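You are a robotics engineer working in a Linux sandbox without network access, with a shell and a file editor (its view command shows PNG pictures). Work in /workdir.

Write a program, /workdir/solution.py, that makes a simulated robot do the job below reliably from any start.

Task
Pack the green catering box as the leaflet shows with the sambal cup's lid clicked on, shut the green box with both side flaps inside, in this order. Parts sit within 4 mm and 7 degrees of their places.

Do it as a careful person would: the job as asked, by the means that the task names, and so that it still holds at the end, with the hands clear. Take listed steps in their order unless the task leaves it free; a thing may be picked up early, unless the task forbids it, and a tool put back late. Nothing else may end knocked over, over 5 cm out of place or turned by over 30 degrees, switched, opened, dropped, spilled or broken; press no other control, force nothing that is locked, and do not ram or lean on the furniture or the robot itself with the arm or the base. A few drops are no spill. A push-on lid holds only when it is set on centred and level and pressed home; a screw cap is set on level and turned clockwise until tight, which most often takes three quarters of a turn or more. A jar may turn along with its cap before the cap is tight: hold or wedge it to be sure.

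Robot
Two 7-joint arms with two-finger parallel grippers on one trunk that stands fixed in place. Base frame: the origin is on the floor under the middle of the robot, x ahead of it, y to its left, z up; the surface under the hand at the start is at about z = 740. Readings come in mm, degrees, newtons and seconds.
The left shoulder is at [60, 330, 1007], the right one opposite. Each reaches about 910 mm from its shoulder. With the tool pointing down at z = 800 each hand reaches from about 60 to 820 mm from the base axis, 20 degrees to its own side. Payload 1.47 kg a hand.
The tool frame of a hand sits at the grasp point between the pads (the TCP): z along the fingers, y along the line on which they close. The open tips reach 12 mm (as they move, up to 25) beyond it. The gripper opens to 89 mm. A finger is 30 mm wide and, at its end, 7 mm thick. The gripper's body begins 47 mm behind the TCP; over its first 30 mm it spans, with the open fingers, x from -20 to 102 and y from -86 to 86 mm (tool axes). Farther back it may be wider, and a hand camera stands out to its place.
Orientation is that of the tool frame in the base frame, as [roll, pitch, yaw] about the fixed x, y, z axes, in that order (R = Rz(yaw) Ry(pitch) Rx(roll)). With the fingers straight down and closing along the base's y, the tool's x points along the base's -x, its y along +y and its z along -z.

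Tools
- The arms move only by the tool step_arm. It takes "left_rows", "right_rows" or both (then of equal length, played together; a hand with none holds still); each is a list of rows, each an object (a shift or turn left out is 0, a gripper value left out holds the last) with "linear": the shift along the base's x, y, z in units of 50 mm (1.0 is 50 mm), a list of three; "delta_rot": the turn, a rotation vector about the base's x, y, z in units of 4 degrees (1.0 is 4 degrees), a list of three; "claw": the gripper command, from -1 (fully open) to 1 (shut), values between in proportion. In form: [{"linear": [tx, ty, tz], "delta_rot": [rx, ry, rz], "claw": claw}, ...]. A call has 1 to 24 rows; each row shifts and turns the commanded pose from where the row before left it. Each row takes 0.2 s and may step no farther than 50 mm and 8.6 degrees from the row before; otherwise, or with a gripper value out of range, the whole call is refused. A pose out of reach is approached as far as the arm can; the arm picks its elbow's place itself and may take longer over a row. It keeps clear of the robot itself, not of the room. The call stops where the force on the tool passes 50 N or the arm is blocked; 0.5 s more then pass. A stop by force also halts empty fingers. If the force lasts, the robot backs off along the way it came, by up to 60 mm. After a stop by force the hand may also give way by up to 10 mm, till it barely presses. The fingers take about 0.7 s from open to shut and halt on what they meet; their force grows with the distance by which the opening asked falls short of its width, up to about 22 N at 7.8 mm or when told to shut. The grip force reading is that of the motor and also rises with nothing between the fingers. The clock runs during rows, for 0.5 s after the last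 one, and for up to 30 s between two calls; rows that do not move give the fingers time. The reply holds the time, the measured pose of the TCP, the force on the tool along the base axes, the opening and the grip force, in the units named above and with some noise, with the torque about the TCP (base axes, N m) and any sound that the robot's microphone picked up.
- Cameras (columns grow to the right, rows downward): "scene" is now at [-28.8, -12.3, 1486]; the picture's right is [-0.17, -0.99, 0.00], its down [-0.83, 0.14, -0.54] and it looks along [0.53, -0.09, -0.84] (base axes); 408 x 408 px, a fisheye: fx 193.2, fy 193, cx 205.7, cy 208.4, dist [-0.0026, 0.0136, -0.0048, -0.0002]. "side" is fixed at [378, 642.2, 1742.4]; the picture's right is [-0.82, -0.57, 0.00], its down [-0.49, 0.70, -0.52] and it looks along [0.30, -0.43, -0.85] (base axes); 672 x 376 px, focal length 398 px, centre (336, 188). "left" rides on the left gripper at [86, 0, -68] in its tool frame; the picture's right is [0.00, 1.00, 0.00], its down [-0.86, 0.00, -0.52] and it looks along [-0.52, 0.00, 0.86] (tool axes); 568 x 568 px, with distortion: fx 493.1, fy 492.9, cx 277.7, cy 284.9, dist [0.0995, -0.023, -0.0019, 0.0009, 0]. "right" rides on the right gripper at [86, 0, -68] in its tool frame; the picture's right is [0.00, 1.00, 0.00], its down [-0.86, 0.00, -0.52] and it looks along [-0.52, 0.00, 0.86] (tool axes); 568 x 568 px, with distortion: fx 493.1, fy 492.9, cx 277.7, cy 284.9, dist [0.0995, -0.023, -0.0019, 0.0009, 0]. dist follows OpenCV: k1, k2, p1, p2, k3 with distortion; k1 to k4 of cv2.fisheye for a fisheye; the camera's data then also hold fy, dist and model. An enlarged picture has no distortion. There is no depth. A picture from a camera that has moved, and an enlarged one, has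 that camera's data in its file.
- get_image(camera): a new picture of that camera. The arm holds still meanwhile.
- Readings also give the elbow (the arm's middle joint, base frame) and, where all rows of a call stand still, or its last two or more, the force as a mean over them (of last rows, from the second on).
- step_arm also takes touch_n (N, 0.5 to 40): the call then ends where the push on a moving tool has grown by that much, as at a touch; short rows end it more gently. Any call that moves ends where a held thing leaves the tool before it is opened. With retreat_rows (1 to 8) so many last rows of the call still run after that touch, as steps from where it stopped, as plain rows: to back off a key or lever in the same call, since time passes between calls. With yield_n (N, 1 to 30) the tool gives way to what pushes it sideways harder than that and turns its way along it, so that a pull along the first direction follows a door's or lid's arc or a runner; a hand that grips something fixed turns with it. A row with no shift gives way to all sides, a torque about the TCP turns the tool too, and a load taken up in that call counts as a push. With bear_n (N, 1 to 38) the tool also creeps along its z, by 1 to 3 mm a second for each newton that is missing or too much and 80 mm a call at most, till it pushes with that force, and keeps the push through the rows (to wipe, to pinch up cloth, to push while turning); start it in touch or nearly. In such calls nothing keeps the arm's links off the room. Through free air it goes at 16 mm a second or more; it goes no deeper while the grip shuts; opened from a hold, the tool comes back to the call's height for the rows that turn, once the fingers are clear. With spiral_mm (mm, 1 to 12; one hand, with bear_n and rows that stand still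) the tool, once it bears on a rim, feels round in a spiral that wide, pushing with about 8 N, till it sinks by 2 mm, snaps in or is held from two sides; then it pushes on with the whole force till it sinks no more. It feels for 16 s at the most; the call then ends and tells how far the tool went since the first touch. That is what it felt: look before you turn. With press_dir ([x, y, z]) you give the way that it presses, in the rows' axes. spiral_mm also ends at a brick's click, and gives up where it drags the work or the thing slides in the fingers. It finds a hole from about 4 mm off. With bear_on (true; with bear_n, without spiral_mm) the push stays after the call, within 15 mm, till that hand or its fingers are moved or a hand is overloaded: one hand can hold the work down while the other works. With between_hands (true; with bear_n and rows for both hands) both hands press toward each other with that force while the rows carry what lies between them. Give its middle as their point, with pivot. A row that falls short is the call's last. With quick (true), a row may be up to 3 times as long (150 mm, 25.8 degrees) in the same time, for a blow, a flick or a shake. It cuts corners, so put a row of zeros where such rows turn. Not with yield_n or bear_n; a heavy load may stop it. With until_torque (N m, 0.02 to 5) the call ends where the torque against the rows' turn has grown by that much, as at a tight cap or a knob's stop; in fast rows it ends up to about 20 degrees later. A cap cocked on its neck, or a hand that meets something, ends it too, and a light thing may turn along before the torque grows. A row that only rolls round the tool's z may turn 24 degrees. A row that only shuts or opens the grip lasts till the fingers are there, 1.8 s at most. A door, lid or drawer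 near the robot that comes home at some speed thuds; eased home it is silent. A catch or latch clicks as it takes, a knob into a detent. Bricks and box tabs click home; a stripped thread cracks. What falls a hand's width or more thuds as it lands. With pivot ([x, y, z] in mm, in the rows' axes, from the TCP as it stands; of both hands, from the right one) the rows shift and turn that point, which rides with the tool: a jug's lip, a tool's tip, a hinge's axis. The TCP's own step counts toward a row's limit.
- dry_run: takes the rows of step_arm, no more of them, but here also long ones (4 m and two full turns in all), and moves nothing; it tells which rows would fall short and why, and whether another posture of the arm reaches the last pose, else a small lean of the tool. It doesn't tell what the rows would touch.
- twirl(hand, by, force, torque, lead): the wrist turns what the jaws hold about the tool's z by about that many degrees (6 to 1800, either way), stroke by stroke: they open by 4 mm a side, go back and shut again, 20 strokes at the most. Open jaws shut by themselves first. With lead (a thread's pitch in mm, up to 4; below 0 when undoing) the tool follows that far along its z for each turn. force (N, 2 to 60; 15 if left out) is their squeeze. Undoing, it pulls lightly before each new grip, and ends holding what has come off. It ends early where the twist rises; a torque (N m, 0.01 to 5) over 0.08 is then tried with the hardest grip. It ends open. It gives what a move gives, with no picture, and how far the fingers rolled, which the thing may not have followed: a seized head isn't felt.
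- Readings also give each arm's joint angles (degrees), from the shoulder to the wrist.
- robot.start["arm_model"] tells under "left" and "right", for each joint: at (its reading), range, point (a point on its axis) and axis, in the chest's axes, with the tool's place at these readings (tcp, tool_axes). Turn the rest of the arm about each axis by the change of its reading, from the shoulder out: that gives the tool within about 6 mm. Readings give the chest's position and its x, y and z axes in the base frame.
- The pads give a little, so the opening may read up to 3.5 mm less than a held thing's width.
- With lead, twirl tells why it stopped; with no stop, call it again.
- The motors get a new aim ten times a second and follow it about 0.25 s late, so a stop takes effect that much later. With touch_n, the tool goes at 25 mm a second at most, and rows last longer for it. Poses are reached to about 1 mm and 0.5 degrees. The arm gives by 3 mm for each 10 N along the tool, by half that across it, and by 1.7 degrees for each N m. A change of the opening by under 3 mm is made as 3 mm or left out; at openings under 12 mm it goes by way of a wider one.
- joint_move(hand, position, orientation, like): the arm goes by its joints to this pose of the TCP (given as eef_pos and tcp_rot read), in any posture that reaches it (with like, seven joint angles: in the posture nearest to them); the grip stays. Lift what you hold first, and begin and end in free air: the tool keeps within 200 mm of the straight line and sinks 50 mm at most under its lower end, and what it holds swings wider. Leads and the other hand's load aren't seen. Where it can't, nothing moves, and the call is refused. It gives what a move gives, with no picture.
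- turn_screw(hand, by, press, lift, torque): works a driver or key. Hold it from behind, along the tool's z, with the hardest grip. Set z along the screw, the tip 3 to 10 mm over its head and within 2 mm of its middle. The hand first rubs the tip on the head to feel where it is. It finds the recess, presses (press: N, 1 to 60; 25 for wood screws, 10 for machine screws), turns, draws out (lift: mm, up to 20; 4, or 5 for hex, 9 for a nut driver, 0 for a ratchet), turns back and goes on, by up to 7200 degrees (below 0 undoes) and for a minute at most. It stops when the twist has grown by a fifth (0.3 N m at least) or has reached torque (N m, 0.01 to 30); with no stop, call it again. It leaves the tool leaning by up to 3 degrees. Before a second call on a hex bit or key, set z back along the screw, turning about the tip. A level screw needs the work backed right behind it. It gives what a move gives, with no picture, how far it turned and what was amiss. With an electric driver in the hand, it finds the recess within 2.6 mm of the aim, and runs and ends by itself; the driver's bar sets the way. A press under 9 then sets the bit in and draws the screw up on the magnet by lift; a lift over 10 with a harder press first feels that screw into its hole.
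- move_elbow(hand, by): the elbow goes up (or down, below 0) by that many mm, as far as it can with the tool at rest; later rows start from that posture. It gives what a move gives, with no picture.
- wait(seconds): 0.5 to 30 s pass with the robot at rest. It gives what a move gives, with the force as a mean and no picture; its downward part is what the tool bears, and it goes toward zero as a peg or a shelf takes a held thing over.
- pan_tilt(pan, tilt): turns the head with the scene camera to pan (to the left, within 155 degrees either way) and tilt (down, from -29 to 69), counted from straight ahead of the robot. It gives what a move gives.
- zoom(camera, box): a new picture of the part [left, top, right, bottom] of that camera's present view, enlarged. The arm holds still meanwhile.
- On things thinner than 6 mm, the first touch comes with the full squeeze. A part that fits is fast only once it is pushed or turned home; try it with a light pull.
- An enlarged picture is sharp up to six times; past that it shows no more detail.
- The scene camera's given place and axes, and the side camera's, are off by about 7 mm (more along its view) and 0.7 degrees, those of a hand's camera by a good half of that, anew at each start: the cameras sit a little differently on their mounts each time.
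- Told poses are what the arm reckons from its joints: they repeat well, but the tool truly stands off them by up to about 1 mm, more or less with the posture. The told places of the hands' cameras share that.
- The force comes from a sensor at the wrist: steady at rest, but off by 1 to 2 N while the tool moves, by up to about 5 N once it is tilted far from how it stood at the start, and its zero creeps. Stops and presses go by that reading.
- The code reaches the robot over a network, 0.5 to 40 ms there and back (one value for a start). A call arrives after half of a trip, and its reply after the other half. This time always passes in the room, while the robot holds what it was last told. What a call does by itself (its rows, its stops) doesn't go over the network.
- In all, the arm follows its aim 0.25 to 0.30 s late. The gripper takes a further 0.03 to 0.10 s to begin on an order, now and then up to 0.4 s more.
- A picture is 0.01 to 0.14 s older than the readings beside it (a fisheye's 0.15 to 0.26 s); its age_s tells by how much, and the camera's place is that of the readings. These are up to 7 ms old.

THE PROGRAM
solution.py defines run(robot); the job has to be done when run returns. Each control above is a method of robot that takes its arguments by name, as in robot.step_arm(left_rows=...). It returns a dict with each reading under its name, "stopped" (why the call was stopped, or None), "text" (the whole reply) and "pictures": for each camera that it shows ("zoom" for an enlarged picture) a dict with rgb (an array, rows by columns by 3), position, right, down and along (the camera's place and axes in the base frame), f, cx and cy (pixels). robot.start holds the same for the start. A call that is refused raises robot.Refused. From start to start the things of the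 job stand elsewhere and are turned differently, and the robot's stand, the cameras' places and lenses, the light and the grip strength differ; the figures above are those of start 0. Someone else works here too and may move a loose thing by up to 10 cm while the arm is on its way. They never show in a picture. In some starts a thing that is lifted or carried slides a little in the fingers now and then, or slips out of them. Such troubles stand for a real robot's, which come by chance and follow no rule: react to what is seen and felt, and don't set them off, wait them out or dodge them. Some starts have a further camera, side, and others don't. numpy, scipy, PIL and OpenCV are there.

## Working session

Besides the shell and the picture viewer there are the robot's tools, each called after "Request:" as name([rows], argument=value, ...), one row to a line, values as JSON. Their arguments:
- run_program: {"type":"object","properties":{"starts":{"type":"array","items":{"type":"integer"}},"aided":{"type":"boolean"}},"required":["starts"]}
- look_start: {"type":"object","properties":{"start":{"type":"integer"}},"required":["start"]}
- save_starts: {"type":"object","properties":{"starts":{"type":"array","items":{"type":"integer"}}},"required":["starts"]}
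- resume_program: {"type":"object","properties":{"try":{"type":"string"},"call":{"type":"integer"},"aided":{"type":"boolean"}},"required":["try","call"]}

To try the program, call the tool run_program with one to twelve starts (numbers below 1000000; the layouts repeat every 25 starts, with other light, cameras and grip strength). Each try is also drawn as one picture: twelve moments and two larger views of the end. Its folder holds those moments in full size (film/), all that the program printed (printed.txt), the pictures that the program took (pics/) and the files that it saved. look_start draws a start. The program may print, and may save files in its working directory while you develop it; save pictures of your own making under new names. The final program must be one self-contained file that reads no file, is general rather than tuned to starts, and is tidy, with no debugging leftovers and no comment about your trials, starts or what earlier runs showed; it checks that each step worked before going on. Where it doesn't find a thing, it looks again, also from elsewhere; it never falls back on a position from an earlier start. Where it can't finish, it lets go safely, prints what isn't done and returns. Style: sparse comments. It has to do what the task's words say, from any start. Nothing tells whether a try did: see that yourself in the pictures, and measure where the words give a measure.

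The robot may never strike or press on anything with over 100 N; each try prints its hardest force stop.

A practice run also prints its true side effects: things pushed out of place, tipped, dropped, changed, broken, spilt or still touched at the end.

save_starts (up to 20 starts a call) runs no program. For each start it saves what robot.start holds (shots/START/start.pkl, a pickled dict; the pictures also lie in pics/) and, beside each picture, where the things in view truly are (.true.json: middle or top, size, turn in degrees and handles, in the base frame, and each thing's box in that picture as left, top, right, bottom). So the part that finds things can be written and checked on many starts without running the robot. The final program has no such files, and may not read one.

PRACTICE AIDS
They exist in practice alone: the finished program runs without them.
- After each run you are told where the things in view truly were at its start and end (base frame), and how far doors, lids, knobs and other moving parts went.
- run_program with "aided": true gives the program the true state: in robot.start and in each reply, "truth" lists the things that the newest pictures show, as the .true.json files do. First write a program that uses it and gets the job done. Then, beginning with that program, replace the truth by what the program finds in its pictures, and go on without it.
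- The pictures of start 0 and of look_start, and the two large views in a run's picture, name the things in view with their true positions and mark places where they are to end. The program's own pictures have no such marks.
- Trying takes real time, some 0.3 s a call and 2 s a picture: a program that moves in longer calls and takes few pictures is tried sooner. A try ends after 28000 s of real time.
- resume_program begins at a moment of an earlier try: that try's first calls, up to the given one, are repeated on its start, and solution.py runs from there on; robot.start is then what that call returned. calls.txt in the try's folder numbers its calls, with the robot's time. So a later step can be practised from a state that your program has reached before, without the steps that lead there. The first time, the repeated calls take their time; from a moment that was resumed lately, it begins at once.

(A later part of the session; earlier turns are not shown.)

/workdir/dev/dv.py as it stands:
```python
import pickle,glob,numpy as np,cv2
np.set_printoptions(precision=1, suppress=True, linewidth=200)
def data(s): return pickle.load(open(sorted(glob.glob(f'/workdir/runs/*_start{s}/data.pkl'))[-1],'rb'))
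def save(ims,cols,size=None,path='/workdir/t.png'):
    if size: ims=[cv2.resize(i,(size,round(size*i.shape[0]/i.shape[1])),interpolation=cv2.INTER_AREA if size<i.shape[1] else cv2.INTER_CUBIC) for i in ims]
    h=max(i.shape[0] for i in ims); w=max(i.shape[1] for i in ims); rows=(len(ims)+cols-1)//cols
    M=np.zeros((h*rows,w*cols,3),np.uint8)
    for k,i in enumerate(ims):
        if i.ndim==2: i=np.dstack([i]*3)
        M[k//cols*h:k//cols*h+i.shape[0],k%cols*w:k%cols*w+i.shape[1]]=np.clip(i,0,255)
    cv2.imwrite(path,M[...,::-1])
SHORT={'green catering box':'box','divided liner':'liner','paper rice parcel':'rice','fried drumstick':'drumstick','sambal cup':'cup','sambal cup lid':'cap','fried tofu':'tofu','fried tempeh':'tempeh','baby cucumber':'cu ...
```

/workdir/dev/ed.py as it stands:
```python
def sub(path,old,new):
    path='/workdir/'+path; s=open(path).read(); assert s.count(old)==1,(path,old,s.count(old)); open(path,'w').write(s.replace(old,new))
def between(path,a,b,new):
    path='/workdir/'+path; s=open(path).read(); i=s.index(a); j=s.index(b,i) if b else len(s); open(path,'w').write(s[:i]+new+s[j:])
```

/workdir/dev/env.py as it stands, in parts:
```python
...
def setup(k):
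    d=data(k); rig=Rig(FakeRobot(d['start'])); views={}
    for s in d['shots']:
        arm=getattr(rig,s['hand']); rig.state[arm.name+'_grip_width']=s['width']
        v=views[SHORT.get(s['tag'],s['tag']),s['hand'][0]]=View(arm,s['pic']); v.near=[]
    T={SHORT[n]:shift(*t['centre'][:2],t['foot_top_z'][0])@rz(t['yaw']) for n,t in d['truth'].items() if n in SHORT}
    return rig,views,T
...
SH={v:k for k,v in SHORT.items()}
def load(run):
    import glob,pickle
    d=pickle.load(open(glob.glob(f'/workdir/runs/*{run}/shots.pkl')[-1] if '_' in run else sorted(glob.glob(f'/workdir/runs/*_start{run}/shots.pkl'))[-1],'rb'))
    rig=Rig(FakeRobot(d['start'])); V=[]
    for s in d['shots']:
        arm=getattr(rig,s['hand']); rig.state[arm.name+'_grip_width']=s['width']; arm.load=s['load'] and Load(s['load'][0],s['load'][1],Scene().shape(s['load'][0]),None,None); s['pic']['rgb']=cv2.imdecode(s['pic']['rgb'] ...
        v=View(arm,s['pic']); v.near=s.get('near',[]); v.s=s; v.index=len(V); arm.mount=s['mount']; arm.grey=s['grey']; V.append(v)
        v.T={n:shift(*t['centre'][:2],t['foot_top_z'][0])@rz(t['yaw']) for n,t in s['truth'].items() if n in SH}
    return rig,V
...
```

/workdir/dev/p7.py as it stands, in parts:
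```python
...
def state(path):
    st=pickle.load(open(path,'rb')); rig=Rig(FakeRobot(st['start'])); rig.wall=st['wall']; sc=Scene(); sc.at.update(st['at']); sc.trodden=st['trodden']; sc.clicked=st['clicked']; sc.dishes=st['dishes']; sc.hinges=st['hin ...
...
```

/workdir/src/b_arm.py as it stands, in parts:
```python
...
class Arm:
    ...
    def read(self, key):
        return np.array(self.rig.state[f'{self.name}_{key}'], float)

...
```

```bash
cd /workdir; for s in 21 22 23; do echo "== $s"; grep -E "LOCATE|HOLLOW|RESCUE|SLIP|NOWAY|TROUBLE|STOP|MOVED|POSTURE|took" runs/042_start$s/log.txt | cut -c1-230 | grep -v "TROUBLE in \(bring\|rescue\)" ; done
```

```text
== 21
[29 56]   took left 0/0 cost 10 width 0.4 force 23.3
[44 72]   POSTURE left [ 45.   6.   2. 128.  -8.  42. -37.] like [ 18.  -1.   0. 110.  33.  73. -98.] got [ 26.  -1.  -8. 110.  32.  72. -98.] [ 477.   72. 1046.]
[49 79]   POSTURE left [ 36. -24.   0. 140.  -0.  33.   0.] like [ 54.  -1.   0. 110. -33.  73.  98.] got [ 48.  -1.   6. 110. -33.  73.  98.] [ 434.   14. 1046.]
[64 104]   MOVED liner [425.0, 328.0, 753.0] -> [478.0, 328.0, 753.0] 133.0 0 pack/take
[65 106] STOP step_arm stopped in row 4 (left hand): the force on the tool changed by as much as was asked; the commanded pose now lies on the row's line, as far along as the tool got l[4,0,-3,151,0,29,-45] r[-6,-18,0,103,13,96,85
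[66 107] TROUBLE in take stopped in row 4 (left hand): the force on the tool changed by as much as was asked; the commanded pose now lies on the row's line, as far along as the tool got
[66 107] TROUBLE in pack stopped in row 4 (left hand): the force on the tool changed by as much as was asked; the commanded pose now lies on the row's line, as far along as the tool got
[75 122]   POSTURE left [ -48.   24.    1.  110.   46.   97. -145.] like [ -60.   -0.    0.  147.   62.   83. -149.] got [ -54.   -0.   -6.  148.   62.   83. -149.] [371. 458. 907.]
[81 163]   LOCATE liner [24, 25, 26, 27] 0.97 tilt 0 true 0 err [0.9 0.1 0. ] in False
[94 181]   took left 180/0 cost 20 width 1.9 force 24.0
[103 195] STOP step_arm stopped in row 2 (left hand): the force on the tool changed by as much as was asked; the commanded pose now lies on the row's line, as far along as the tool got l[35,24,1,120,0,36,126] r[-6,-18,0,103,13,96,
[119 217]   POSTURE left [  -1.   -5.  -20.  138.   53.   63. -126.] like [ -22.   -4.    0.  138.   54.   64. -127.] got [ -14.   -4.   -7.  138.   53.   64. -126.] [473. 329. 923.]
[140 242]   took left 0/0 cost 13 width 1.9 force 23.8
[156 264]   POSTURE left [ 44. -15.   0. 145. -39.  30.  68.] like [  -5.    0.    0.  137.  103.   31. -128.] got [   9.    0.  -13.  137.  103.   31. -128.] [585. 312. 923.]
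[168 276]   took left 0/-11 cost 67 width 38.4 force 7.0
[177 288]   SLIP drumstick ['pack', 'bring'] from [684.7 248.5 744. ] at [496.8 140.3 812. ] lies [502.0, 251.0, 756.0] -86.0 tilt 0 [740.0, 772.0] box [466.5  35.6]
[177 288] TROUBLE in pack the drumstick slipped out of the fingers
[179 290]   POSTURE left [ 14.   3.  12. 138. -38.  33. -32.] like [ 27.   2.   0. 138. -37.  33. -33.] got [ 14.   3.  12. 138. -38.  33. -32.] [491. 162. 857.]
[196 346]   LOCATE drumstick [51, 52, 53, 54] 0.96 tilt 0 true 0 err [ 0.7 -1.1  0. ] in False
[209 380]   POSTURE left [ -28.   -9.   -3.  148.   65.   66. -133.] like [ 11.  -1.   0. 145. -39.  27. -38.] got [ -2.  -1.  13. 145. -39.  26. -39.] [494. 270. 847.]
[218 388]   took left 0/-11 cost 88 width 38.4 force 8.0
[221 391]   POSTURE left [ -2.  -1.  14. 145. -38.  26. -39.] like [ 11.  -1.   0. 145. -39.  26. -39.] got [ -2.  -1.  14. 145. -39.  26. -39.] [494. 269. 847.]
[223 394]   POSTURE left [  6.   5.  21. 136. -40.  34. -28.] like [ 27.   5.   0. 136. -37.  33. -29.] got [ 17.   5.  10. 136. -38.  33. -29.] [493. 160. 846.]
[280 459]   took left 270/0 cost 15 width 51.7 force 6.7
[339 534]   took right 180/0 cost 7 width 39.5 force 18.3
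[358 558]   POSTURE right [  34.  -14.   -2.  151.   94.   27. -119.] like [ 50.  -6.   0. 136. -39.  29.  67.] got [ 42.  -6.   8. 137. -38.  28.  66.] [409.  26. 946.]
[374 582]   took right 30/20 cost 48 width 44.8 force 27.4
[454 678]   POSTURE left [ 34.  10.   4. 123.  -1.  47. -51.] like [   7.   -6.    0.  142.   66.   57. -126.] got [  14.   -6.   -7.  142.   65.   57. -125.] [442. 132. 922.]
[473 702]   took right 90/0 cost 13 width 22.4 force 3.3
[477 708] STOP joint_move stopped (right hand): the held thing left the tool; the commanded pose is now the measured one l[-5,-18,0,103,13,96,86] r[26,14,14,120,-5,46,44]
[477 708]   POSTURE right [ 27.  14.  14. 120.  -5.  46.  44.] like [ 40.  14.   0. 120.  -0.  46.  40.] got [ 26.  14.  14. 120.  -5.  46.  44.] [439.  -8. 852.]
[534 781]   POSTURE right [  29.  -14.    3.  152.   94.   28. -119.] like [ 50.  -6.   0. 137. -39.  29.  67.] got [ 43.  -6.   6. 137. -38.  29.  66.] [408.  26. 946.]
[540 788]   POSTURE right [ 11.  -1. -10. 133.   0.  17.  -1.] like [  1.  -1.   0. 133.   1.  17.  -1.] got [ 11.  -1. -10. 133.   0.  17.  -0.] [ 607. -321.  957.]
[552 799]   took right 90/0 cost 5 width 19.8 force 7.4
[561 807]   SLIP tempeh ['pack', 'bring'] from [ 645.1 -320.9  744. ] at [ 439.2 -155.   811.8] lies [505.0, -217.0, 750.0] -156.0 tilt 89 [739.0, 762.0] box [465.7  34.7]
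[561 807] TROUBLE in pack the tempeh slipped out of the fingers
[573 835]   LOCATE tempeh [124, 125, 126] 0.89 tilt 90 true 89 err [-1.3  0.3  0.2] in False
[577 844]   RESCUE tempeh 1s right cost 75 pick 86/-30 place 270/60 tilt 0 at [ 480.  -240.   748.4] w 55/75 out [0. 0. 1.]
[593 865]   took right 0/60 cost 75 width 54.3 force 7.5
[596 871] STOP step_arm stopped in row 22 (right hand): the held thing left the tool; the commanded pose is now the measured one l[-4,-18,-1,103,12,96,86] r[17,0,8,146,-61,34,116]
[600 873]   SLIP tempeh ['pack', 'rescue', 'bring'] from [ 503.4 -231.4  750.2] at [ 478.6 -224.7  809.8] lies [563.0, -194.0, 750.0] 160.0 tilt 90 [739.0, 762.0] box [465.7  34.6]
[600 873] TROUBLE in pack the tempeh slipped out of the fingers
[615 926]   LOCATE tempeh [137, 138, 139, 140] 0.86 tilt 90 true 90 err [-1.1 -1.3  0.2] in False
[619 936]   RESCUE tempeh 2s right cost 13 pick 71/0 place 330/-0 tilt 90 at [ 466.1 -232.   750.2] w 55/75 out [0. 0. 1.]
[632 952]   took right 0/90 cost 13 width 53.2 force 4.9
[636 958]   POSTURE right [ 31.   4. -19. 136.   2.  40.  41.] like [ 12.   4.   0. 136.  -1.  40.  43.] got [ 21.   4.  -9. 136.   0.  40.  42.] [ 479. -242.  836.]
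[665 1003]   LOCATE tempeh [152, 153, 154] 0.91 tilt 90 true 90 err [-1.9  0.   0.2] in False
[665 1003]   RESCUE tempeh 1s right cost 47 pick 154/-38 place 90/52 tilt 0 at [ 480. -240.  746.] w 55/75 out [0. 0. 1.]
[683 1038]   took right 0/52 cost 47 width 54.0 force 2.5
[684 1039] STOP step_arm stopped in row 1 (right hand): the held thing left the tool; the commanded pose is now the measured one l[-4,-18,-1,103,12,96,86] r[24,8,-7,147,-100,24,-42]
[718 1095]   LOCATE tempeh [165, 166, 167] 0.97 tilt 0 true 179 err [-0.9 -0.9 -0. ] in False
[731 1111]   took right 90/0 cost 5 width 19.8 force 8.7
[752 1136]   POSTURE right [  32.  -14.    0.  152.   94.   28. -119.] like [ 49.  -6.   0. 137. -39.  29.  67.] got [ 43.  -6.   6. 137. -37.  29.  66.] [409.  25. 946.]
[790 1186]   POSTURE right [  28.  -14.    3.  152.   94.   28. -120.] like [ 49.  -6.   0. 137. -39.  29.  67.] got [ 42.  -6.   8. 137. -37.  29.  66.] [408.  26. 946.]
[793 1190]   POSTURE right [ 34.   4. -21. 128.   4.  17.  -3.] like [ 13.   4.   0. 128.   0.  17.  -0.] got [ 23.   4. -10. 128.   1.  17.  -1.] [ 616. -201.  954.]
[805 1201]   took right 180/0 cost 38 width 23.9 force 6.8
[814 1209]   SLIP cucumber ['pack', 'bring'] from [ 652.6 -192.6  744. ] at [ 436.8 -156.8  811.9] lies [526.0, -203.0, 753.0] -114.0 tilt 77 [736.0, 770.0] box [465.9  34.6]
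[814 1209] TROUBLE in pack the cucumber slipped out of the fingers
[816 1213]   POSTURE right [ 16.  -1.   9. 137.  -0.  43.  -3.] like [ 66.   1.   0. 110. -40.  97. 127.] got [ 37.   2.  30. 110. -40.  97. 127.] [ 363.  -50. 1047.]
[827 1235]   LOCATE cucumber [188, 189, 190] 0.88 tilt 0 true 77 err [ 0.1 -0.3 -0.5] in False
[844 1258]   took right 180/0 cost 50 width 24.7 force 8.1
[847 1262] STOP step_arm stopped in row 10 (right hand): the held thing left the tool; the commanded pose is now the measured one l[-6,-18,0,103,13,96,86] r[14,2,9,136,-1,42,73]
[851 1264]   SLIP cucumber ['pack', 'bring'] from [ 524.9 -202.6  740. ] at [ 452.1 -164.2  812. ] lies [505.0, -281.0, 753.0] 63.0 tilt 74 [736.0, 770.0] box [465.8  34.5]
[851 1264] TROUBLE in pack the cucumber slipped out of the fingers
[863 1282]   LOCATE cucumber [201, 202, 203] 0.90 tilt 0 true 74 err [-0.2 -1.  -0.5] in False
[866 1292]   POSTURE right [  31.  -15.    1.  152.   95.   28. -120.] like [ 49.  -6.   0. 137. -39.  29.  67.] got [ 42.  -6.   7. 137. -37.  29.  66.] [409.  26. 946.]
[871 1298]   POSTURE right [  1. -25.  -1. 154.  34.  28. -58.] like [  6.   6.   0. 131.   0.  43. -57.] got [ -0.   6.   6. 131.  -1.  43. -57.] [ 505. -282.  848.]
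[877 1304]   took right 180/0 cost 39 width 25.1 force 10.7
== 22
[30 55]   took left 0/0 cost 9 width 2.0 force 23.8
[57 84]   took right 0/0 cost 23 width 0.3 force 23.2
[71 101]   POSTURE right [ 42.   1.   7. 134.  -9.  41. 146.] like [ 59.  -2.   0. 111. -33.  73.  98.] got [ 46.  -1.  13. 110. -33.  72.  98.] [ 400.   18. 1046.]
[98 138]   took left 0/0 cost 9 width 2.0 force 24.4
[137 185]   took left 0/0 cost 50 width 38.4 force 6.4
[212 274]   took left 270/0 cost 14 width 52.0 force 4.6
[224 288]   SLIP rice ['pack', 'bring'] from [720.7 272.9 744. ] at [460.8 253.3 811.9] lies [493.0, 288.0, 760.0] 164.0 tilt 0 [740.0, 780.0] box [433.    1.4]
[224 288] TROUBLE in pack the rice slipped out of the fingers
[239 343]   LOCATE rice [57, 58, 59, 60] 0.85 tilt 0 true 0 err [-0.1  0.4  0. ] in False
[256 366]   took left 270/0 cost 18 width 52.0 force 5.5
[274 389]   POSTURE left [  32.    9.    3.  124.   -1.   48. -144.] like [  12.   -7.    0.  143.   66.   58. -126.] got [  18.   -7.   -6.  143.   65.   57. -125.] [417.  98. 922.]
[292 413]   took right 180/0 cost 7 width 39.4 force 18.4
[325 452]   took right 180/0 cost 15 width 44.5 force 27.1
[331 458]   SLIP cap ['pack', 'bring'] from [ 601.1 -249.9  740. ] at [ 519.7 -248.5  812.7] lies [599.0, -250.0, 745.0] -68.0 tilt 0 [740.0, 750.0] box [434.    2.3]
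[331 458] TROUBLE in pack the cap slipped out of the fingers
[334 462]   POSTURE right [ 10. -10.  21. 136. -37.  45.  89.] like [ 32.  -9.   0. 135. -41.  47.  91.] got [ 26.  -9.   6. 135. -40.  46.  90.] [ 488. -158.  954.]
[347 531]   POSTURE right [ -6. -18.  -0. 103.  13.  96.  86.] like [ -19.    4.    0.  152.  110.   55. -155.] got [ -10.    4.   -9.  152.  110.   56. -155.] [ 504. -326.  852.]
[350 533]   LOCATE cap [88, 89, 90, 91] 0.97 tilt 0 true 0 err [ 1.5  1.2 -0. ] in False
[350 533]   HOLLOW [7.3 6.1 7.4 0. ] 0
[365 553]   took right 180/0 cost 15 width 44.9 force 26.9
[418 605]   POSTURE right [ 31.  -0. -20. 133.   6.  17.  -8.] like [ 11.  -0.   0. 133.   5.  17.  -7.] got [ 31.  -0. -20. 133.   5.  16.  -7.] [ 598. -226.  952.]
[433 619]   took right 90/0 cost 30 width 23.1 force 0.8
[434 620] STOP step_arm stopped in row 1 (right hand): the held thing left the tool; the commanded pose is now the measured one l[-6,-18,0,102,13,96,86] r[-2,64,-1,47,1,69,-21]
[444 628]   SLIP tofu ['pack', 'bring'] from [ 769.5 -353.9  744. ] at [ 553.3 -254.9  811.9] lies [636.0, -267.0, 752.0] 27.0 tilt 93 [737.0, 767.0] box [434.1   2.4]
[444 628] TROUBLE in pack the tofu slipped out of the fingers
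[459 715]   LOCATE tofu [112, 113, 114, 115] 0.85 tilt 90 true 93 err [1.  1.8 1.1] in False
[463 724]   RESCUE tofu 1s right cost 59 pick 55/-30 place 270/56 tilt 4 at [ 600. -299.  749.] w 52/73 out [0. 0. 1.]
[476 740]   took right 0/60 cost 59 width 54.4 force 1.4
[481 743]   SLIP tofu ['pack', 'rescue', 'bring'] from [ 629.9 -276.1  753.1] at [ 629.2 -276.6  811.3] lies [634.0, -267.0, 752.0] 27.0 tilt 93 [737.0, 767.0] box [434.2   2.3]
[481 743] TROUBLE in pack the tofu slipped out of the fingers
[496 828]   LOCATE tofu [125, 126, 127, 128] 0.83 tilt 90 true 93 err [1.8 1.8 1.1] in False
[500 837]   RESCUE tofu 1s right cost 59 pick 55/-30 place 270/56 tilt 4 at [ 600. -299.  749.] w 52/73 out [0. 0. 1.]
[512 853] STOP step_arm stopped in row 1 (right hand): the held thing left the tool; the commanded pose is now the measured one l[-6,-18,0,102,13,96,86] r[15,53,0,69,-20,81,-35]
[516 857]   took right 0/60 cost 59 width 51.7 force 1.5
[517 858] STOP step_arm stopped in row 3 (right hand): the held thing left the tool; the commanded pose is now the measured one l[-6,-18,0,102,13,96,86] r[15,50,0,68,-20,86,-37]
[521 859]   SLIP tofu ['pack', 'rescue', 'bring'] from [ 628.4 -275.8  753.1] at [ 628.  -276.2  797. ] lies [633.0, -268.0, 752.0] 27.0 tilt 93 [737.0, 767.0] box [434.1   2.4]
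[521 859] TROUBLE in pack the tofu slipped out of the fingers
[536 944]   LOCATE tofu [138, 139, 140, 141] 0.83 tilt 90 true 93 err [1.3 2.1 1.1] in False
[540 954]   RESCUE tofu 1s right cost 59 pick 55/-30 place 270/56 tilt 4 at [ 600. -299.  749.] w 52/73 out [0. 0. 1.]
[556 972]   took right 0/60 cost 59 width 51.7 force 1.1
[557 973] STOP step_arm stopped in row 3 (right hand): the held thing left the tool; the commanded pose is now the measured one l[-6,-18,0,102,13,96,86] r[14,49,0,69,-20,85,-36]
[561 975]   SLIP tofu ['pack', 'rescue', 'bring'] from [ 627.  -276.8  753.1] at [ 626.3 -276.9  797.2] lies [631.0, -268.0, 752.0] 26.0 tilt 93 [737.0, 767.0] box [434.1   2.2]
[561 975] TROUBLE in pack the tofu slipped out of the fingers
[576 1059]   LOCATE tofu [151, 152, 153, 154] 0.85 tilt 90 true 93 err [1.4 1.2 1.1] in False
[580 1069]   RESCUE tofu 1s right cost 59 pick 54/-30 place 270/56 tilt 4 at [ 600. -299.  749.] w 52/73 out [0. 0. 1.]
[592 1084] STOP step_arm stopped in row 1 (right hand): the held thing left the tool; the commanded pose is now the measured one l[-6,-18,0,102,13,96,86] r[14,53,0,69,-20,82,-35]
[595 1088] STOP step_arm stopped in row 1 (right hand): the held thing left the tool; the commanded pose is now the measured one l[-6,-18,0,102,13,96,86] r[14,53,0,69,-20,82,-35]
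[596 1089]   took right 0/60 cost 59 width 51.7 force 1.8
[601 1092]   SLIP tofu ['pack', 'rescue', 'bring'] from [ 625.  -277.7  753.1] at [ 624.9 -277.7  811. ] lies [630.0, -270.0, 752.0] 27.0 tilt 93 [737.0, 767.0] box [434.3   2.3]
[601 1092] TROUBLE in pack the tofu slipped out of the fingers
[616 1177]   LOCATE tofu [164, 165, 166, 167] 0.85 tilt 90 true 93 err [1.1 1.3 1.1] in False
[620 1186]   RESCUE tofu 1s right cost 58 pick 54/-38 place 270/50 tilt 2 at [ 600.  -299.5  746.9] w 52/73 out [0. 0. 1.]
[634 1205]   took right 0/52 cost 58 width 51.7 force 1.2
[637 1208] STOP step_arm stopped in row 7 (right hand): the held thing left the tool; the commanded pose is now the measured one l[-6,-18,0,102,13,96,86] r[9,35,-2,88,1,68,-6]
[641 1210]   SLIP tofu ['pack', 'rescue', 'bring'] from [ 624.2 -279.2  753.1] at [ 618.2 -267.1  804.5] lies [674.0, -225.0, 752.0] -13.0 tilt 91 [737.0, 767.0] box [434.2   2.3]
[641 1210] TROUBLE in pack the tofu slipped out of the fingers
== 23
[31 65]   took right 180/0 cost 21 width 0.4 force 22.8
[43 79]   POSTURE right [ 48.  -9.   0. 145.  -8.  40. -36.] like [ 63.   8.   0.  97. -28.  89. 118.] got [ 57.   8.   6.  97. -29.  89. 119.] [ 378.   30. 1046.]
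[69 116]   took left 0/0 cost 10 width 1.9 force 24.4
[98 153]   took left 0/0 cost 13 width 1.9 force 24.0
[124 190]   took left 0/0 cost 61 width 38.4 force 5.1
[134 206]   SLIP drumstick ['pack', 'bring'] from [720.7 259.5 744. ] at [ 436.6 -183.9  812.7] lies [471.0, -221.0, 756.0] -86.0 tilt 0 [740.0, 772.0] box [401.6   0.6]
[134 206] TROUBLE in pack the drumstick slipped out of the fingers
[140 217]   POSTURE right [ -8. -18.   1. 103.  13.  96.  85.] like [ 63.  -0.   0. 112. -39.  97. 128.] got [ 55.   0.   8. 112. -40.  97. 127.] [ 370.  -73. 1047.]
[149 231]   LOCATE drumstick [43, 44, 45] 0.98 tilt 0 true 0 err [ 0.1 -2.1 -0. ] in False
[174 271]   took left 0/0 cost 85 width 38.8 force 3.5
[211 310]   took left 270/0 cost 46 width 52.1 force 4.5
[217 320]   POSTURE left [  20.    7.   18.  130.   -3.   44. -139.] like [  37.    6.    0.  130.   -0.   43. -142.] got [  31.    6.    6.  130.   -1.   44. -141.] [421.  56. 851.]
[267 381]   took right 30/20 cost 38 width 39.5 force 18.6
[275 392]   SLIP cup ['pack', 'bring'] from [ 797.9 -143.6  740. ] at [ 485.1 -221.6  812.1] lies [493.0, -210.0, 755.0] -14.0 tilt 180 [740.0, 770.0] box [401.7   0.6]
[275 392] TROUBLE in pack the cup slipped out of the fingers
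[297 453]   LOCATE cup [76, 77, 78, 79] 0.30 tilt 108 true 180 err [ 74.5 132.3  -7. ] in False
[307 467]   POSTURE right [ 44.   7.  16. 128. -64.  84. 137.] like [ 60.   7.   0. 128. -63.  83. 136.] got [ 54.   7.   6. 128. -64.  83. 136.] [ 436. -104.  955.]
[315 508]   LOCATE cup [81, 82, 83, 84] 0.42 tilt 87 true 180 err [138.6 -22.7  -3.8] in False
[322 521]   POSTURE right [ 50.   2.  15. 115. -38. 106. 139.] like [ 64.   2.   0. 115. -38. 105. 139.] got [ 50.   2.  15. 115. -38. 106. 139.] [ 342. -111. 1027.]
[333 566]   LOCATE cup [86, 87, 88] 0.42 tilt 24 true 180 err [-88.5  12.5  -4.6] in False
[336 576]   POSTURE right [ 25. -13.   0. 125.   0.  36.  -0.] like [  -8.   -6.    0.  154.  115.   43. -148.] got [  -2.   -6.   -7.  154.  115.   42. -148.] [ 499. -294.  876.]
[338 577]   POSTURE right [  -2.   -6.   -7.  154.  115.   42. -148.] like [ -17.    1.    0.  153.  108.   55. -153.] got [  -6.    0.  -11.  153.  108.   55. -153.] [ 497. -308.  865.]
[341 580]   LOCATE cup [90, 91, 92] 0.49 tilt 61 true 180 err [143.6 -22.5  -7.9] in False
[345 588]   RESCUE cup 2s None
[345 588] TROUBLE in pack the cup is out of reach
[364 647]   LOCATE cup [97, 98, 99, 100] 0.43 tilt 18 true 180 err [-93.8   8.1  -6. ] in False
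[375 699]   LOCATE cup [102, 103, 104, 105] 0.35 tilt 85 true 180 err [73.6 51.9  3.7] in False
[384 715]   LOCATE cup [107, 108, 109] 0.28 tilt 24 true 180 err [ 414.9 -123.7    7.1] in False
[399 769]   LOCATE cup [111, 112, 113] 0.41 tilt 18 true 180 err [-89.9  14.5  -5. ] in False
[411 825]   LOCATE cup [115, 116, 117, 118] 0.28 tilt 85 true 180 err [200.5 416.    3.7] in False
[427 884]   LOCATE cup [120, 121, 122, 123] 0.31 tilt 85 true 180 err [332.5 531.2   7.7] in False
[429 890]   POSTURE right [ -8. -18.   2. 102.  13.  96.  85.] like [ 64.   2.   0. 115. -38. 105. 139.] got [ 57.   2.   8. 115. -38. 106. 139.] [ 342. -111. 1026.]
[443 944]   LOCATE cup [125, 126, 127, 128] 0.28 tilt 85 true 180 err [334.7 491.6   7.7] in False
[459 1005]   LOCATE cup [130, 131, 132, 133] 0.24 tilt 85 true 180 err [202.8 414.5   3.7] in False
[476 1097]   POSTURE right [ -6. -18.   0. 102.  13.  96.  85.] like [ -11.   -1.    0.  155.  108.   55. -153.] got [  -4.   -0.   -7.  154.  108.   55. -153.] [ 484. -260.  865.]
[479 1100]   LOCATE cup [135, 136, 137] 0.35 tilt 85 true 180 err [70.3 84.8  3.7] in False
[487 1113]   LOCATE cup [139, 140, 141] 0.37 tilt 106 true 180 err [ 351.6 -342.2    1.6] in False
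[502 1173]   LOCATE cup [143, 144, 145, 146] 0.28 tilt 85 true 180 err [218.  431.2   3.7] in False
[509 1188]   POSTURE right [ 27.  -2.  20. 111. -27.  84. 120.] like [ 48.  -1.   0. 111. -27.  84. 120.] got [ 28.  -2.  20. 111. -27.  84. 120.] [ 420.  -92. 1026.]
[528 1245]   LOCATE cup [148, 149, 150, 151] 0.00 False
[540 1302]   LOCATE cup [153, 154, 155, 156] 0.46 tilt 85 true 180 err [359.8 473.9   3.7] in False
[545 1316]   RESCUE cup 1s left cost 121 pick 282/-17 place 60/60 tilt 4 at [719.4 119.  749.9] w 40/60 out [0. 0. 1.]
[551 1326] TROUBLE in take the cup is not where it was
[551 1326] TROUBLE in pack the cup is not where it was
[566 1381]   LOCATE cup [163, 164, 165, 166] 0.35 tilt 85 true 180 err [397.1 541.4   7.7] in False
[577 1461]   LOCATE cup [168, 169, 170, 171] 0.40 tilt 85 true 180 err [352.9 661.2   7.7] in False
[589 1515]   LOCATE cup [173, 174, 175, 176] 0.31 tilt 85 true 180 err [145.9 156.5   3.7] in False
[601 1600]   LOCATE cup [178, 179, 180, 181] 0.40 tilt 85 true 180 err [348.7 735.    3.7] in False
[617 1687]   LOCATE cup [183, 184, 185, 186] 0.31 tilt 5 true 180 err [367.4 804.4  17.2] in False
[630 1739]   LOCATE cup [188, 189, 190, 191] 0.31 tilt 85 true 180 err [147.8 100.1   3.7] in False
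[643 1760]   LOCATE cup [193, 194, 195] 0.34 tilt 85 true 180 err [ 73.  113.7   3.7] in False
[654 1810]   LOCATE cup [197, 198, 199, 200] 0.36 tilt 85 true 180 err [143.   96.    3.7] in False
[663 1870]   LOCATE cup [202, 203, 204] 0.40 tilt 17 true 180 err [-89.4  13.8  -5. ] in False
[676 1928]   LOCATE cup [206, 207, 208, 209] 0.34 tilt 60 true 180 err [150.   33.1 -16.1] in False
[678 1939]   POSTURE left [ -7. -18.   1. 103.  13.  96.  85.] like [  -6.    2.    0.  110.   40.   97. -127.] got [   2.    2.   -8.  110.   40.   97. -127.] [ 455.  207. 1047.]
[691 1988]   LOCATE cup [211, 212, 213, 214] 0.45 tilt 85 true 180 err [359.2 461.1   3.7] in False
[700 2048]   POSTURE right [ -6. -18.   0. 102.  13.  96.  85.] like [ -11.    1.    0.  152.  109.   55. -153.] got [  -3.    1.   -8.  152.  108.   55. -152.] [ 498. -264.  865.]
[703 2052]   LOCATE cup [216, 217, 218, 219] 0.37 tilt 88 true 180 err [147.8  35.6 -11.5] in False
[712 2070]   LOCATE cup [221, 222, 223] 0.39 tilt 29 true 180 err [ 410.3 -136.6   -2.3] in False
[728 2132]   LOCATE cup [225, 226, 227, 228] 0.40 tilt 90 true 180 err [-58.4 266.8  25.7] in True
[740 2184]   LOCATE cup [230, 231, 232, 233] 0.43 tilt 79 true 180 err [149.9 -19.4 -15.1] in False
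[752 2242]   POSTURE left [ 30.   1.  20. 113. -26.  87. 134.] like [ 50.   1.   0. 113. -26.  87. 134.] got [ 30.   1.  20. 114. -26.  87. 134.] [396. 102. 992.]
[760 2252]   LOCATE cup [235, 236, 237, 238] 0.40 tilt 85 true 180 err [-57.7 260.4  18. ] in True
[774 2331]   LOCATE cup [240, 241, 242, 243] 0.34 tilt 85 true 180 err [348.3 656.3   3.7] in False
[790 2391]   LOCATE cup [245, 246, 247, 248] 0.22 tilt 13 true 180 err [374.6 505.3   6.8] in False
[792 2397]   POSTURE right [ -6. -18.   0. 103.  13.  96.  85.] like [ 33.   4.   0. 113. -39. 105. 137.] got [ 25.   4.   8. 112. -39. 105. 137.] [ 428. -283. 1026.]
[803 2451]   LOCATE cup [250, 251, 252, 253] 0.41 tilt 85 true 180 err [355.9 554.9   3.7] in False
[803 2451] TROUBLE in hunt the cup was not found
[803 2451] TROUBLE in recover the cup was not found
[816 2506]   LOCATE cup [256, 257, 258, 259] 0.34 tilt 85 true 180 err [397.8 541.8   7.7] in False
[827 2575]   LOCATE cup [261, 262, 263, 264] 0.40 tilt 85 true 180 err [352.8 670.1   7.7] in False
[839 2628]   LOCATE cup [266, 267, 268, 269] 0.37 tilt 85 true 180 err [147.4 158.3   3.7] in False
[851 2701]   LOCATE cup [271, 272, 273, 274] 0.41 tilt 85 true 180 err [349.5 732.1   7.7] in False
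[864 2809]   LOCATE cup [276, 277, 278, 279] 0.35 tilt 85 true 180 err [401.4 722.7   3.7] in False
[876 2860]   LOCATE cup [281, 282, 283, 284] 0.36 tilt 85 true 180 err [138.6 139.7   3.7] in False
[890 2884]   LOCATE cup [286, 287, 288] 0.33 tilt 85 true 180 err [ 72.8 114.1   3.7] in False
[901 2945]   LOCATE cup [290, 291, 292, 293] 0.39 tilt 100 true 180 err [147.   35.5 -10.3] in False
[913 3009]   LOCATE cup [295, 296, 297] 0.45 tilt 0 true 180 err [-89.2  10.6  -0. ] in False
[918 3026]   POSTURE right [ -7. -18.   1. 102.  13.  96.  85.] like [ 50.   3.   0. 125. -62.  74. 125.] got [ 37.   3.  13. 125. -62.  74. 126.] [ 484. -122.  979.]
[923 3055]   POSTURE right [  -7.   -4.   -2.  153.  115.   43. -148.] like [ -17.    1.    0.  152.  109.   55. -153.] got [ -11.    1.   -6.  152.  108.   54. -152.] [ 503. -310.  865.]
[925 3058]   POSTURE right [ -11.    1.   -6.  152.  108.   54. -152.] like [  7.  -1.   0. 137.  42.  21. -65.] got [  1.  -1.   6. 137.  43.  22. -66.] [ 564. -253.  916.]
[926 3058]   LOCATE cup [299, 300, 301, 302] 0.45 tilt 72 true 180 err [151.9 -22.4  -6.3] in False
[930 3067]   RESCUE cup 2s None
[930 3067] TROUBLE in pack the cup is out of reach
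[948 3124]   LOCATE cup [307, 308, 309, 310] 0.43 tilt 24 true 180 err [-88.8  11.3  -4.9] in False
[957 3138]   LOCATE cup [312, 313, 314] 0.32 tilt 85 true 180 err [ 73.9 117.3   3.7] in False
[966 3154]   LOCATE cup [316, 317, 318] 0.35 tilt 26 true 180 err [ 410.  -138.5   -0.4] in False
[982 3208]   LOCATE cup [320, 321, 322] 0.43 tilt 20 true 180 err [-88.8  12.8  -4.7] in False
[997 3267]   LOCATE cup [324, 325, 326, 327] 0.28 tilt 85 true 180 err [199.4 414.3   3.7] in False
[1014 3328]   LOCATE cup [329, 330, 331, 332] 0.23 tilt 83 true 180 err [190.6 436.1  21.5] in False
[1028 3388]   LOCATE cup [334, 335, 336, 337] 0.26 tilt 85 true 180 err [339.4 464.4   3.7] in False
[1037 3440]   POSTURE right [ -6. -18.   0. 102.  13.  96.  86.] like [ -13.   -1.    0.  155.  107.   55. -153.] got [  -5.   -1.   -7.  155.  108.   55. -153.] [ 483. -267.  865.]
[1040 3444]   LOCATE cup [339, 340, 341, 342] 0.35 tilt 85 true 180 err [74.2 18.4  3.7] in False
[1048 3459]   LOCATE cup [344, 345, 346] 0.34 tilt 85 true 180 err [  70.7 -344.6    3.7] in False
[1057 3472]   LOCATE cup [348, 349, 350] 0.37 tilt 85 true 180 err [-168.  -341.7    3.7] in False
[1069 3527]   LOCATE cup [352, 353, 354, 355] 0.41 tilt 85 true 180 err [360.3 493.6   3.7] in False
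[1080 3581]   LOCATE cup [357, 358, 359, 360] 0.42 tilt 85 true 180 err [361.6 461.5   3.7] in False
[1091 3632]   POSTURE left [ 28.  -1.  21. 110. -27.  84. 120.] like [ 49.  -1.   0. 110. -27.  84. 120.] got [ 28.  -1.  21. 110. -27.  84. 120.] [ 418.   84. 1028.]
[1104 3648]   LOCATE cup [362, 363, 364, 365] 0.25 tilt 89 true 180 err [ 67.8 165.7   8.4] in False
[1115 3699]   LOCATE cup [367, 368, 369, 370] 0.48 tilt 91 true 180 err [407.9 517.9  -1.6] in False
[1120 3713]   RESCUE cup 1s None
[1120 3713] TROUBLE in pack the cup is out of reach
```

```bash
cd /workdir; cat dev/v8.py; ls -la runs/042_start23/shots.pkl; grep -n -E "search|hunt|SLIP" runs/042_start23/log.txt | sed -n 12,24p | cut -c1-150
```

```text
exec(open('/workdir/dev/env.py').read())
# usage: v8.py name half run:idx ...   plain crops
name=sys.argv[1]; half=int(sys.argv[2]); ims=[]; L={}
for a in sys.argv[3:]:
    run,i=a.split(':')
    if run not in L: L[run]=load(run)
    rig,V=L[run]; v=V[int(i)]; v.arm.mount=v.s['mount']; z=3
    ims.append(crop(v,np.array(v.s['truth'][name]['centre']),half,bright(v,z,0.8),z))
save(ims,4,390)
-rw-r--r-- 1 agent agent 155477421 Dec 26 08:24 runs/042_start23/shots.pkl
95:[143 221]   search drumstick 2 0.94 err [ 1.2 -0.3  2.7] -0.4
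183:[275 392]   SLIP cup ['pack', 'bring'] from [ 797.9 -143.6  740. ] at [ 485.1 -221.6  812.1] lies [493.0, -210.0, 755.0] -14.0 tilt 180 [740.0, 77
189:[275 392] hunt cup
190:[281 400]   search cup 2 0.44 err [ 153.5 -106.4    3.7] 
192:[299 457]   search cup 3 0.46 err [27.8 73.2  3.4] 
196:[323 521]   search cup 4 0.40 err [-91.8  14.7  -1.3] 
198:[335 571]   search cup 5 0.35 err [-8.3 97.7  3.6] 
217:[345 588] hunt cup
218:[349 597]   search cup 2 0.53 err [-73.1   5.9  -0. ] 
220:[366 652]   search cup 3 0.39 err [75.5 86.2  3.4] 
222:[377 704]   search cup 4 0.43 err [ 417.7 -156.6    0.2] 
224:[386 718]   search cup 5 0.37 err [-90.1   8.2   0.2] 
226:[401 772]   search cup 6 0.42 err [456.3 -38.5   3.8] 
```

```bash
cd /workdir; python3 - <<'EOF'
exec(open('dev/ed.py').read())
sub('dev/env.py',"def load(run):","def load(run,only=None):")
sub('dev/env.py',"    for s in d['shots']:\n        arm=getattr(rig,s['hand']); rig.state[arm.name+'_grip_width']=s['width']; arm.load","    for s in d['shots']:\n        if only is not None and len(V) not in only: V.append(None); continue\n        arm=getattr(rig,s['hand']); rig.state[arm.name+'_grip_width']=s['width']; arm.load")
sub('dev/v8.py',"L[run]=load(run)","L[run]=load(run,[int(b.split(':')[1]) for b in sys.argv[3:] if b.startswith(run+':')])")
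EOF
timeout 200 python3 dev/v8.py cup 65 042_start23:73 042_start23:74 042_start23:75 042_start23:80 042_start23:86 042_start23:87 042_start23:88 042_start23:90; grep -n "def save" -A8 dev/dv.py | head -12
```

```text
4:def save(ims,cols,size=None,path='/workdir/t.png'):
5-    if size: ims=[cv2.resize(i,(size,round(size*i.shape[0]/i.shape[1])),interpolation=cv2.INTER_AREA if size<i.shape[1] else cv2.INTER_CUBIC) for i in ims]
6-    h=max(i.shape[0] for i in ims); w=max(i.shape[1] for i in ims); rows=(len(ims)+cols-1)//cols
7-    M=np.zeros((h*rows,w*cols,3),np.uint8)
8-    for k,i in enumerate(ims):
9-        if i.ndim==2: i=np.dstack([i]*3)
10-        M[k//cols*h:k//cols*h+i.shape[0],k%cols*w:k%cols*w+i.shape[1]]=np.clip(i,0,255)
11-    cv2.imwrite(path,M[...,::-1])
12-SHORT={'green catering box':'box','divided liner':'liner','paper rice parcel':'rice','fried drumstick':'drumstick','sambal cup':'cup','sambal cup lid':'cap','fried tofu':'tofu','fried tempeh':'tempeh','baby cucumber':'cucumber'}
```

View /workdir/t.png

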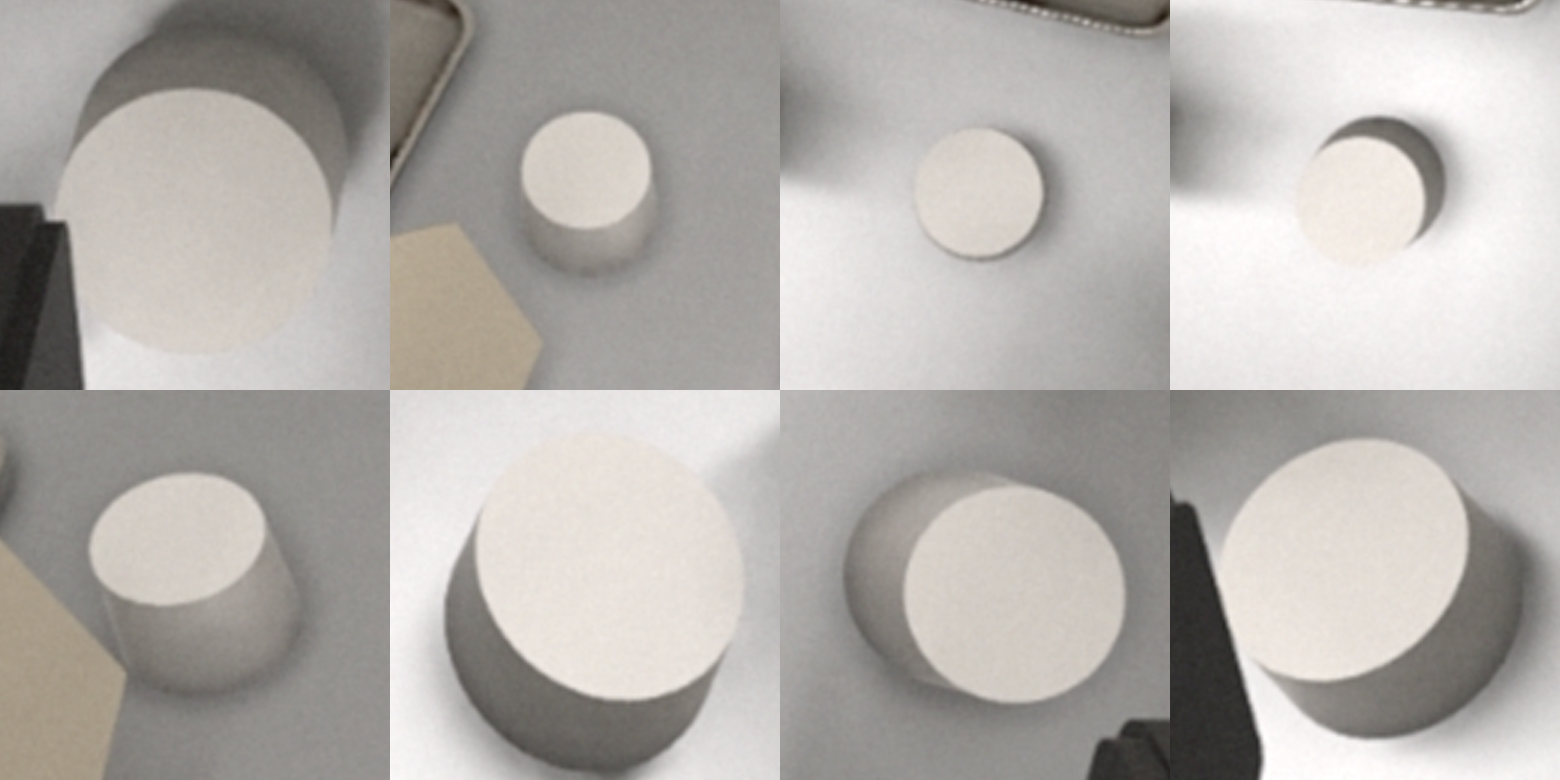

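```bash
cd /workdir; awk '$1>=444 && $1<=464' runs/042_start22/trace.txt | cut -c1-60; sed -n '/^\[444 /,/^\[463 /p' runs/042_start22/log.txt | cut -c1-100 | grep -v "  fit" ; sed -n 444,462p runs/042_start22/calls.txt | cut -c1-70; python3 -c "import threadpoolctl" ; python3 -c "import cv2;print(cv2.getNumThreads())"; nproc
```

```text
445 recover step_ 1 0.8s r [ 553.3 -254.6  857.2] [8, 13, 1,
446 recover/hunt joint 0 4.0s r [ 426.6 -143.7 1026.7] [52, 
447 recover/hunt step_ 1 1.1s r [ 426.6 -143.6 1026.3] [52, 
449 recover/hunt joint 0 3.2s r [ 515.8 -260.9 1071.9] [8, -
451 recover/hunt joint 0 3.8s r [ 592.2 -118.5  972.7] [43, 
453 recover/hunt joint 0 32.2s r [ 508.4 -222.5  913.1] [24,
455 recover/hunt joint 0 33.1s r [ 429.8 -310.8 1167.2] [-6,
456 recover/hunt joint 0 5.4s r [ 540.9 -334.7  859.2] [-16,
458 recover/hunt joint 0 2.6s r [ 603.6 -284.4  909.6] [0, 5
460 recover/inspect step_ 9 6.0s r [417.8 -94.5 921.8] [6, -
462 recover/inspect joint 0 3.5s r [384.  -21.7 945.4] [42, 
464 rescue/take joint 0 4.7s r [ 535.8 -327.   915.4] [-4, -
[444 628]   SLIP tofu ['pack', 'bring'] from [ 769.5 -353.9  744. ] at [ 553.3 -254.9  811.9] lies [
[444 628] TROUBLE in bring the tofu slipped out of the fingers
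[444 628] TROUBLE in pack the tofu slipped out of the fingers
[444 628] recover
[445 629] unload left
[445 629] unload right
[445 629] hunt tofu
[450 638]   search tofu 2 0.78 err [1.3 1.9 6.2] 25.8
[459 715]   LOCATE tofu [112, 113, 114, 115] 0.85 tilt 90 true 93 err [1.  1.8 1.1] in False
[459 715] inspect
444 628.4 s get_image
445 629.2 s step_arm
446 633.2 s joint_move
447 634.3 s step_arm
448 634.3 s get_image
449 637.5 s joint_move
450 637.5 s get_image
451 641.3 s joint_move
452 641.3 s get_image
453 673.5 s joint_move
454 673.5 s get_image
455 706.6 s joint_move
456 712.0 s joint_move
457 712.0 s get_image
458 714.6 s joint_move
459 714.6 s get_image
460 720.6 s step_arm
461 720.6 s get_image
462 724.1 s joint_move
2
2Traceback (most recent call last):
  File "<string>", line 1, in <module>
    import threadpoolctl
ModuleNotFoundError: No module named 'threadpoolctl'
```

```bash
cd /workdir; ls -l --time-style=full-iso runs/042_start2*/log.txt runs/042_start21/state_* runs/042_start21/solution.py | awk '{print $7,$9}' | cut -c1-8,19-; grep -E "grip " runs/042_start22/log.txt | sed -n 5,16p; grep -h -B3 "took right 90/0" runs/04[02]_start*/log.txt | grep "grip 22.5" | cut -d']' -f2 | tr '\n' ';'
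```

```text
06:14:17 runs/042_start21/log.txt
05:44:26 runs/042_start21/solution.py
05:50:32 runs/042_start21/state_155.pkl
05:56:02 runs/042_start21/state_264.pkl
05:57:08 runs/042_start21/state_325.pkl
05:57:49 runs/042_start21/state_359.pkl
06:00:04 runs/042_start21/state_459.pkl
06:01:41 runs/042_start21/state_535.pkl
06:10:43 runs/042_start21/state_791.pkl
06:14:17 runs/042_start21/state_964.pkl
06:22:00 runs/042_start22/log.txt
08:24:07 runs/042_start23/log.txt
[211 273]   grip 50 52.0 4.9
[255 365]   grip 50 52.0 5.4
[291 412]   grip 36 39.4 18.5
[324 451]   grip 37 44.5 27.6
[364 552]   grip 37 44.9 26.8
[432 618]   grip 22.5 22.1 8.3
[475 739]   grip 53.49997253417969 54.4 1.5
[512 853]   grip 53.49997253417969 53.7 0.2
[515 856]   grip 51.29997253417969 51.7 0.8
[552 968]   grip 53.49997253417969 50.3 17.5
[555 971]   grip 51.29997253417969 51.7 1.7
[592 1084]   grip 53.49997253417969 54.1 0.2
   grip 22.5 19.9 18.9;   grip 22.5 23.0 2.3;   grip 22.5 22.4 2.8;   grip 22.5 22.1 8.3;
```

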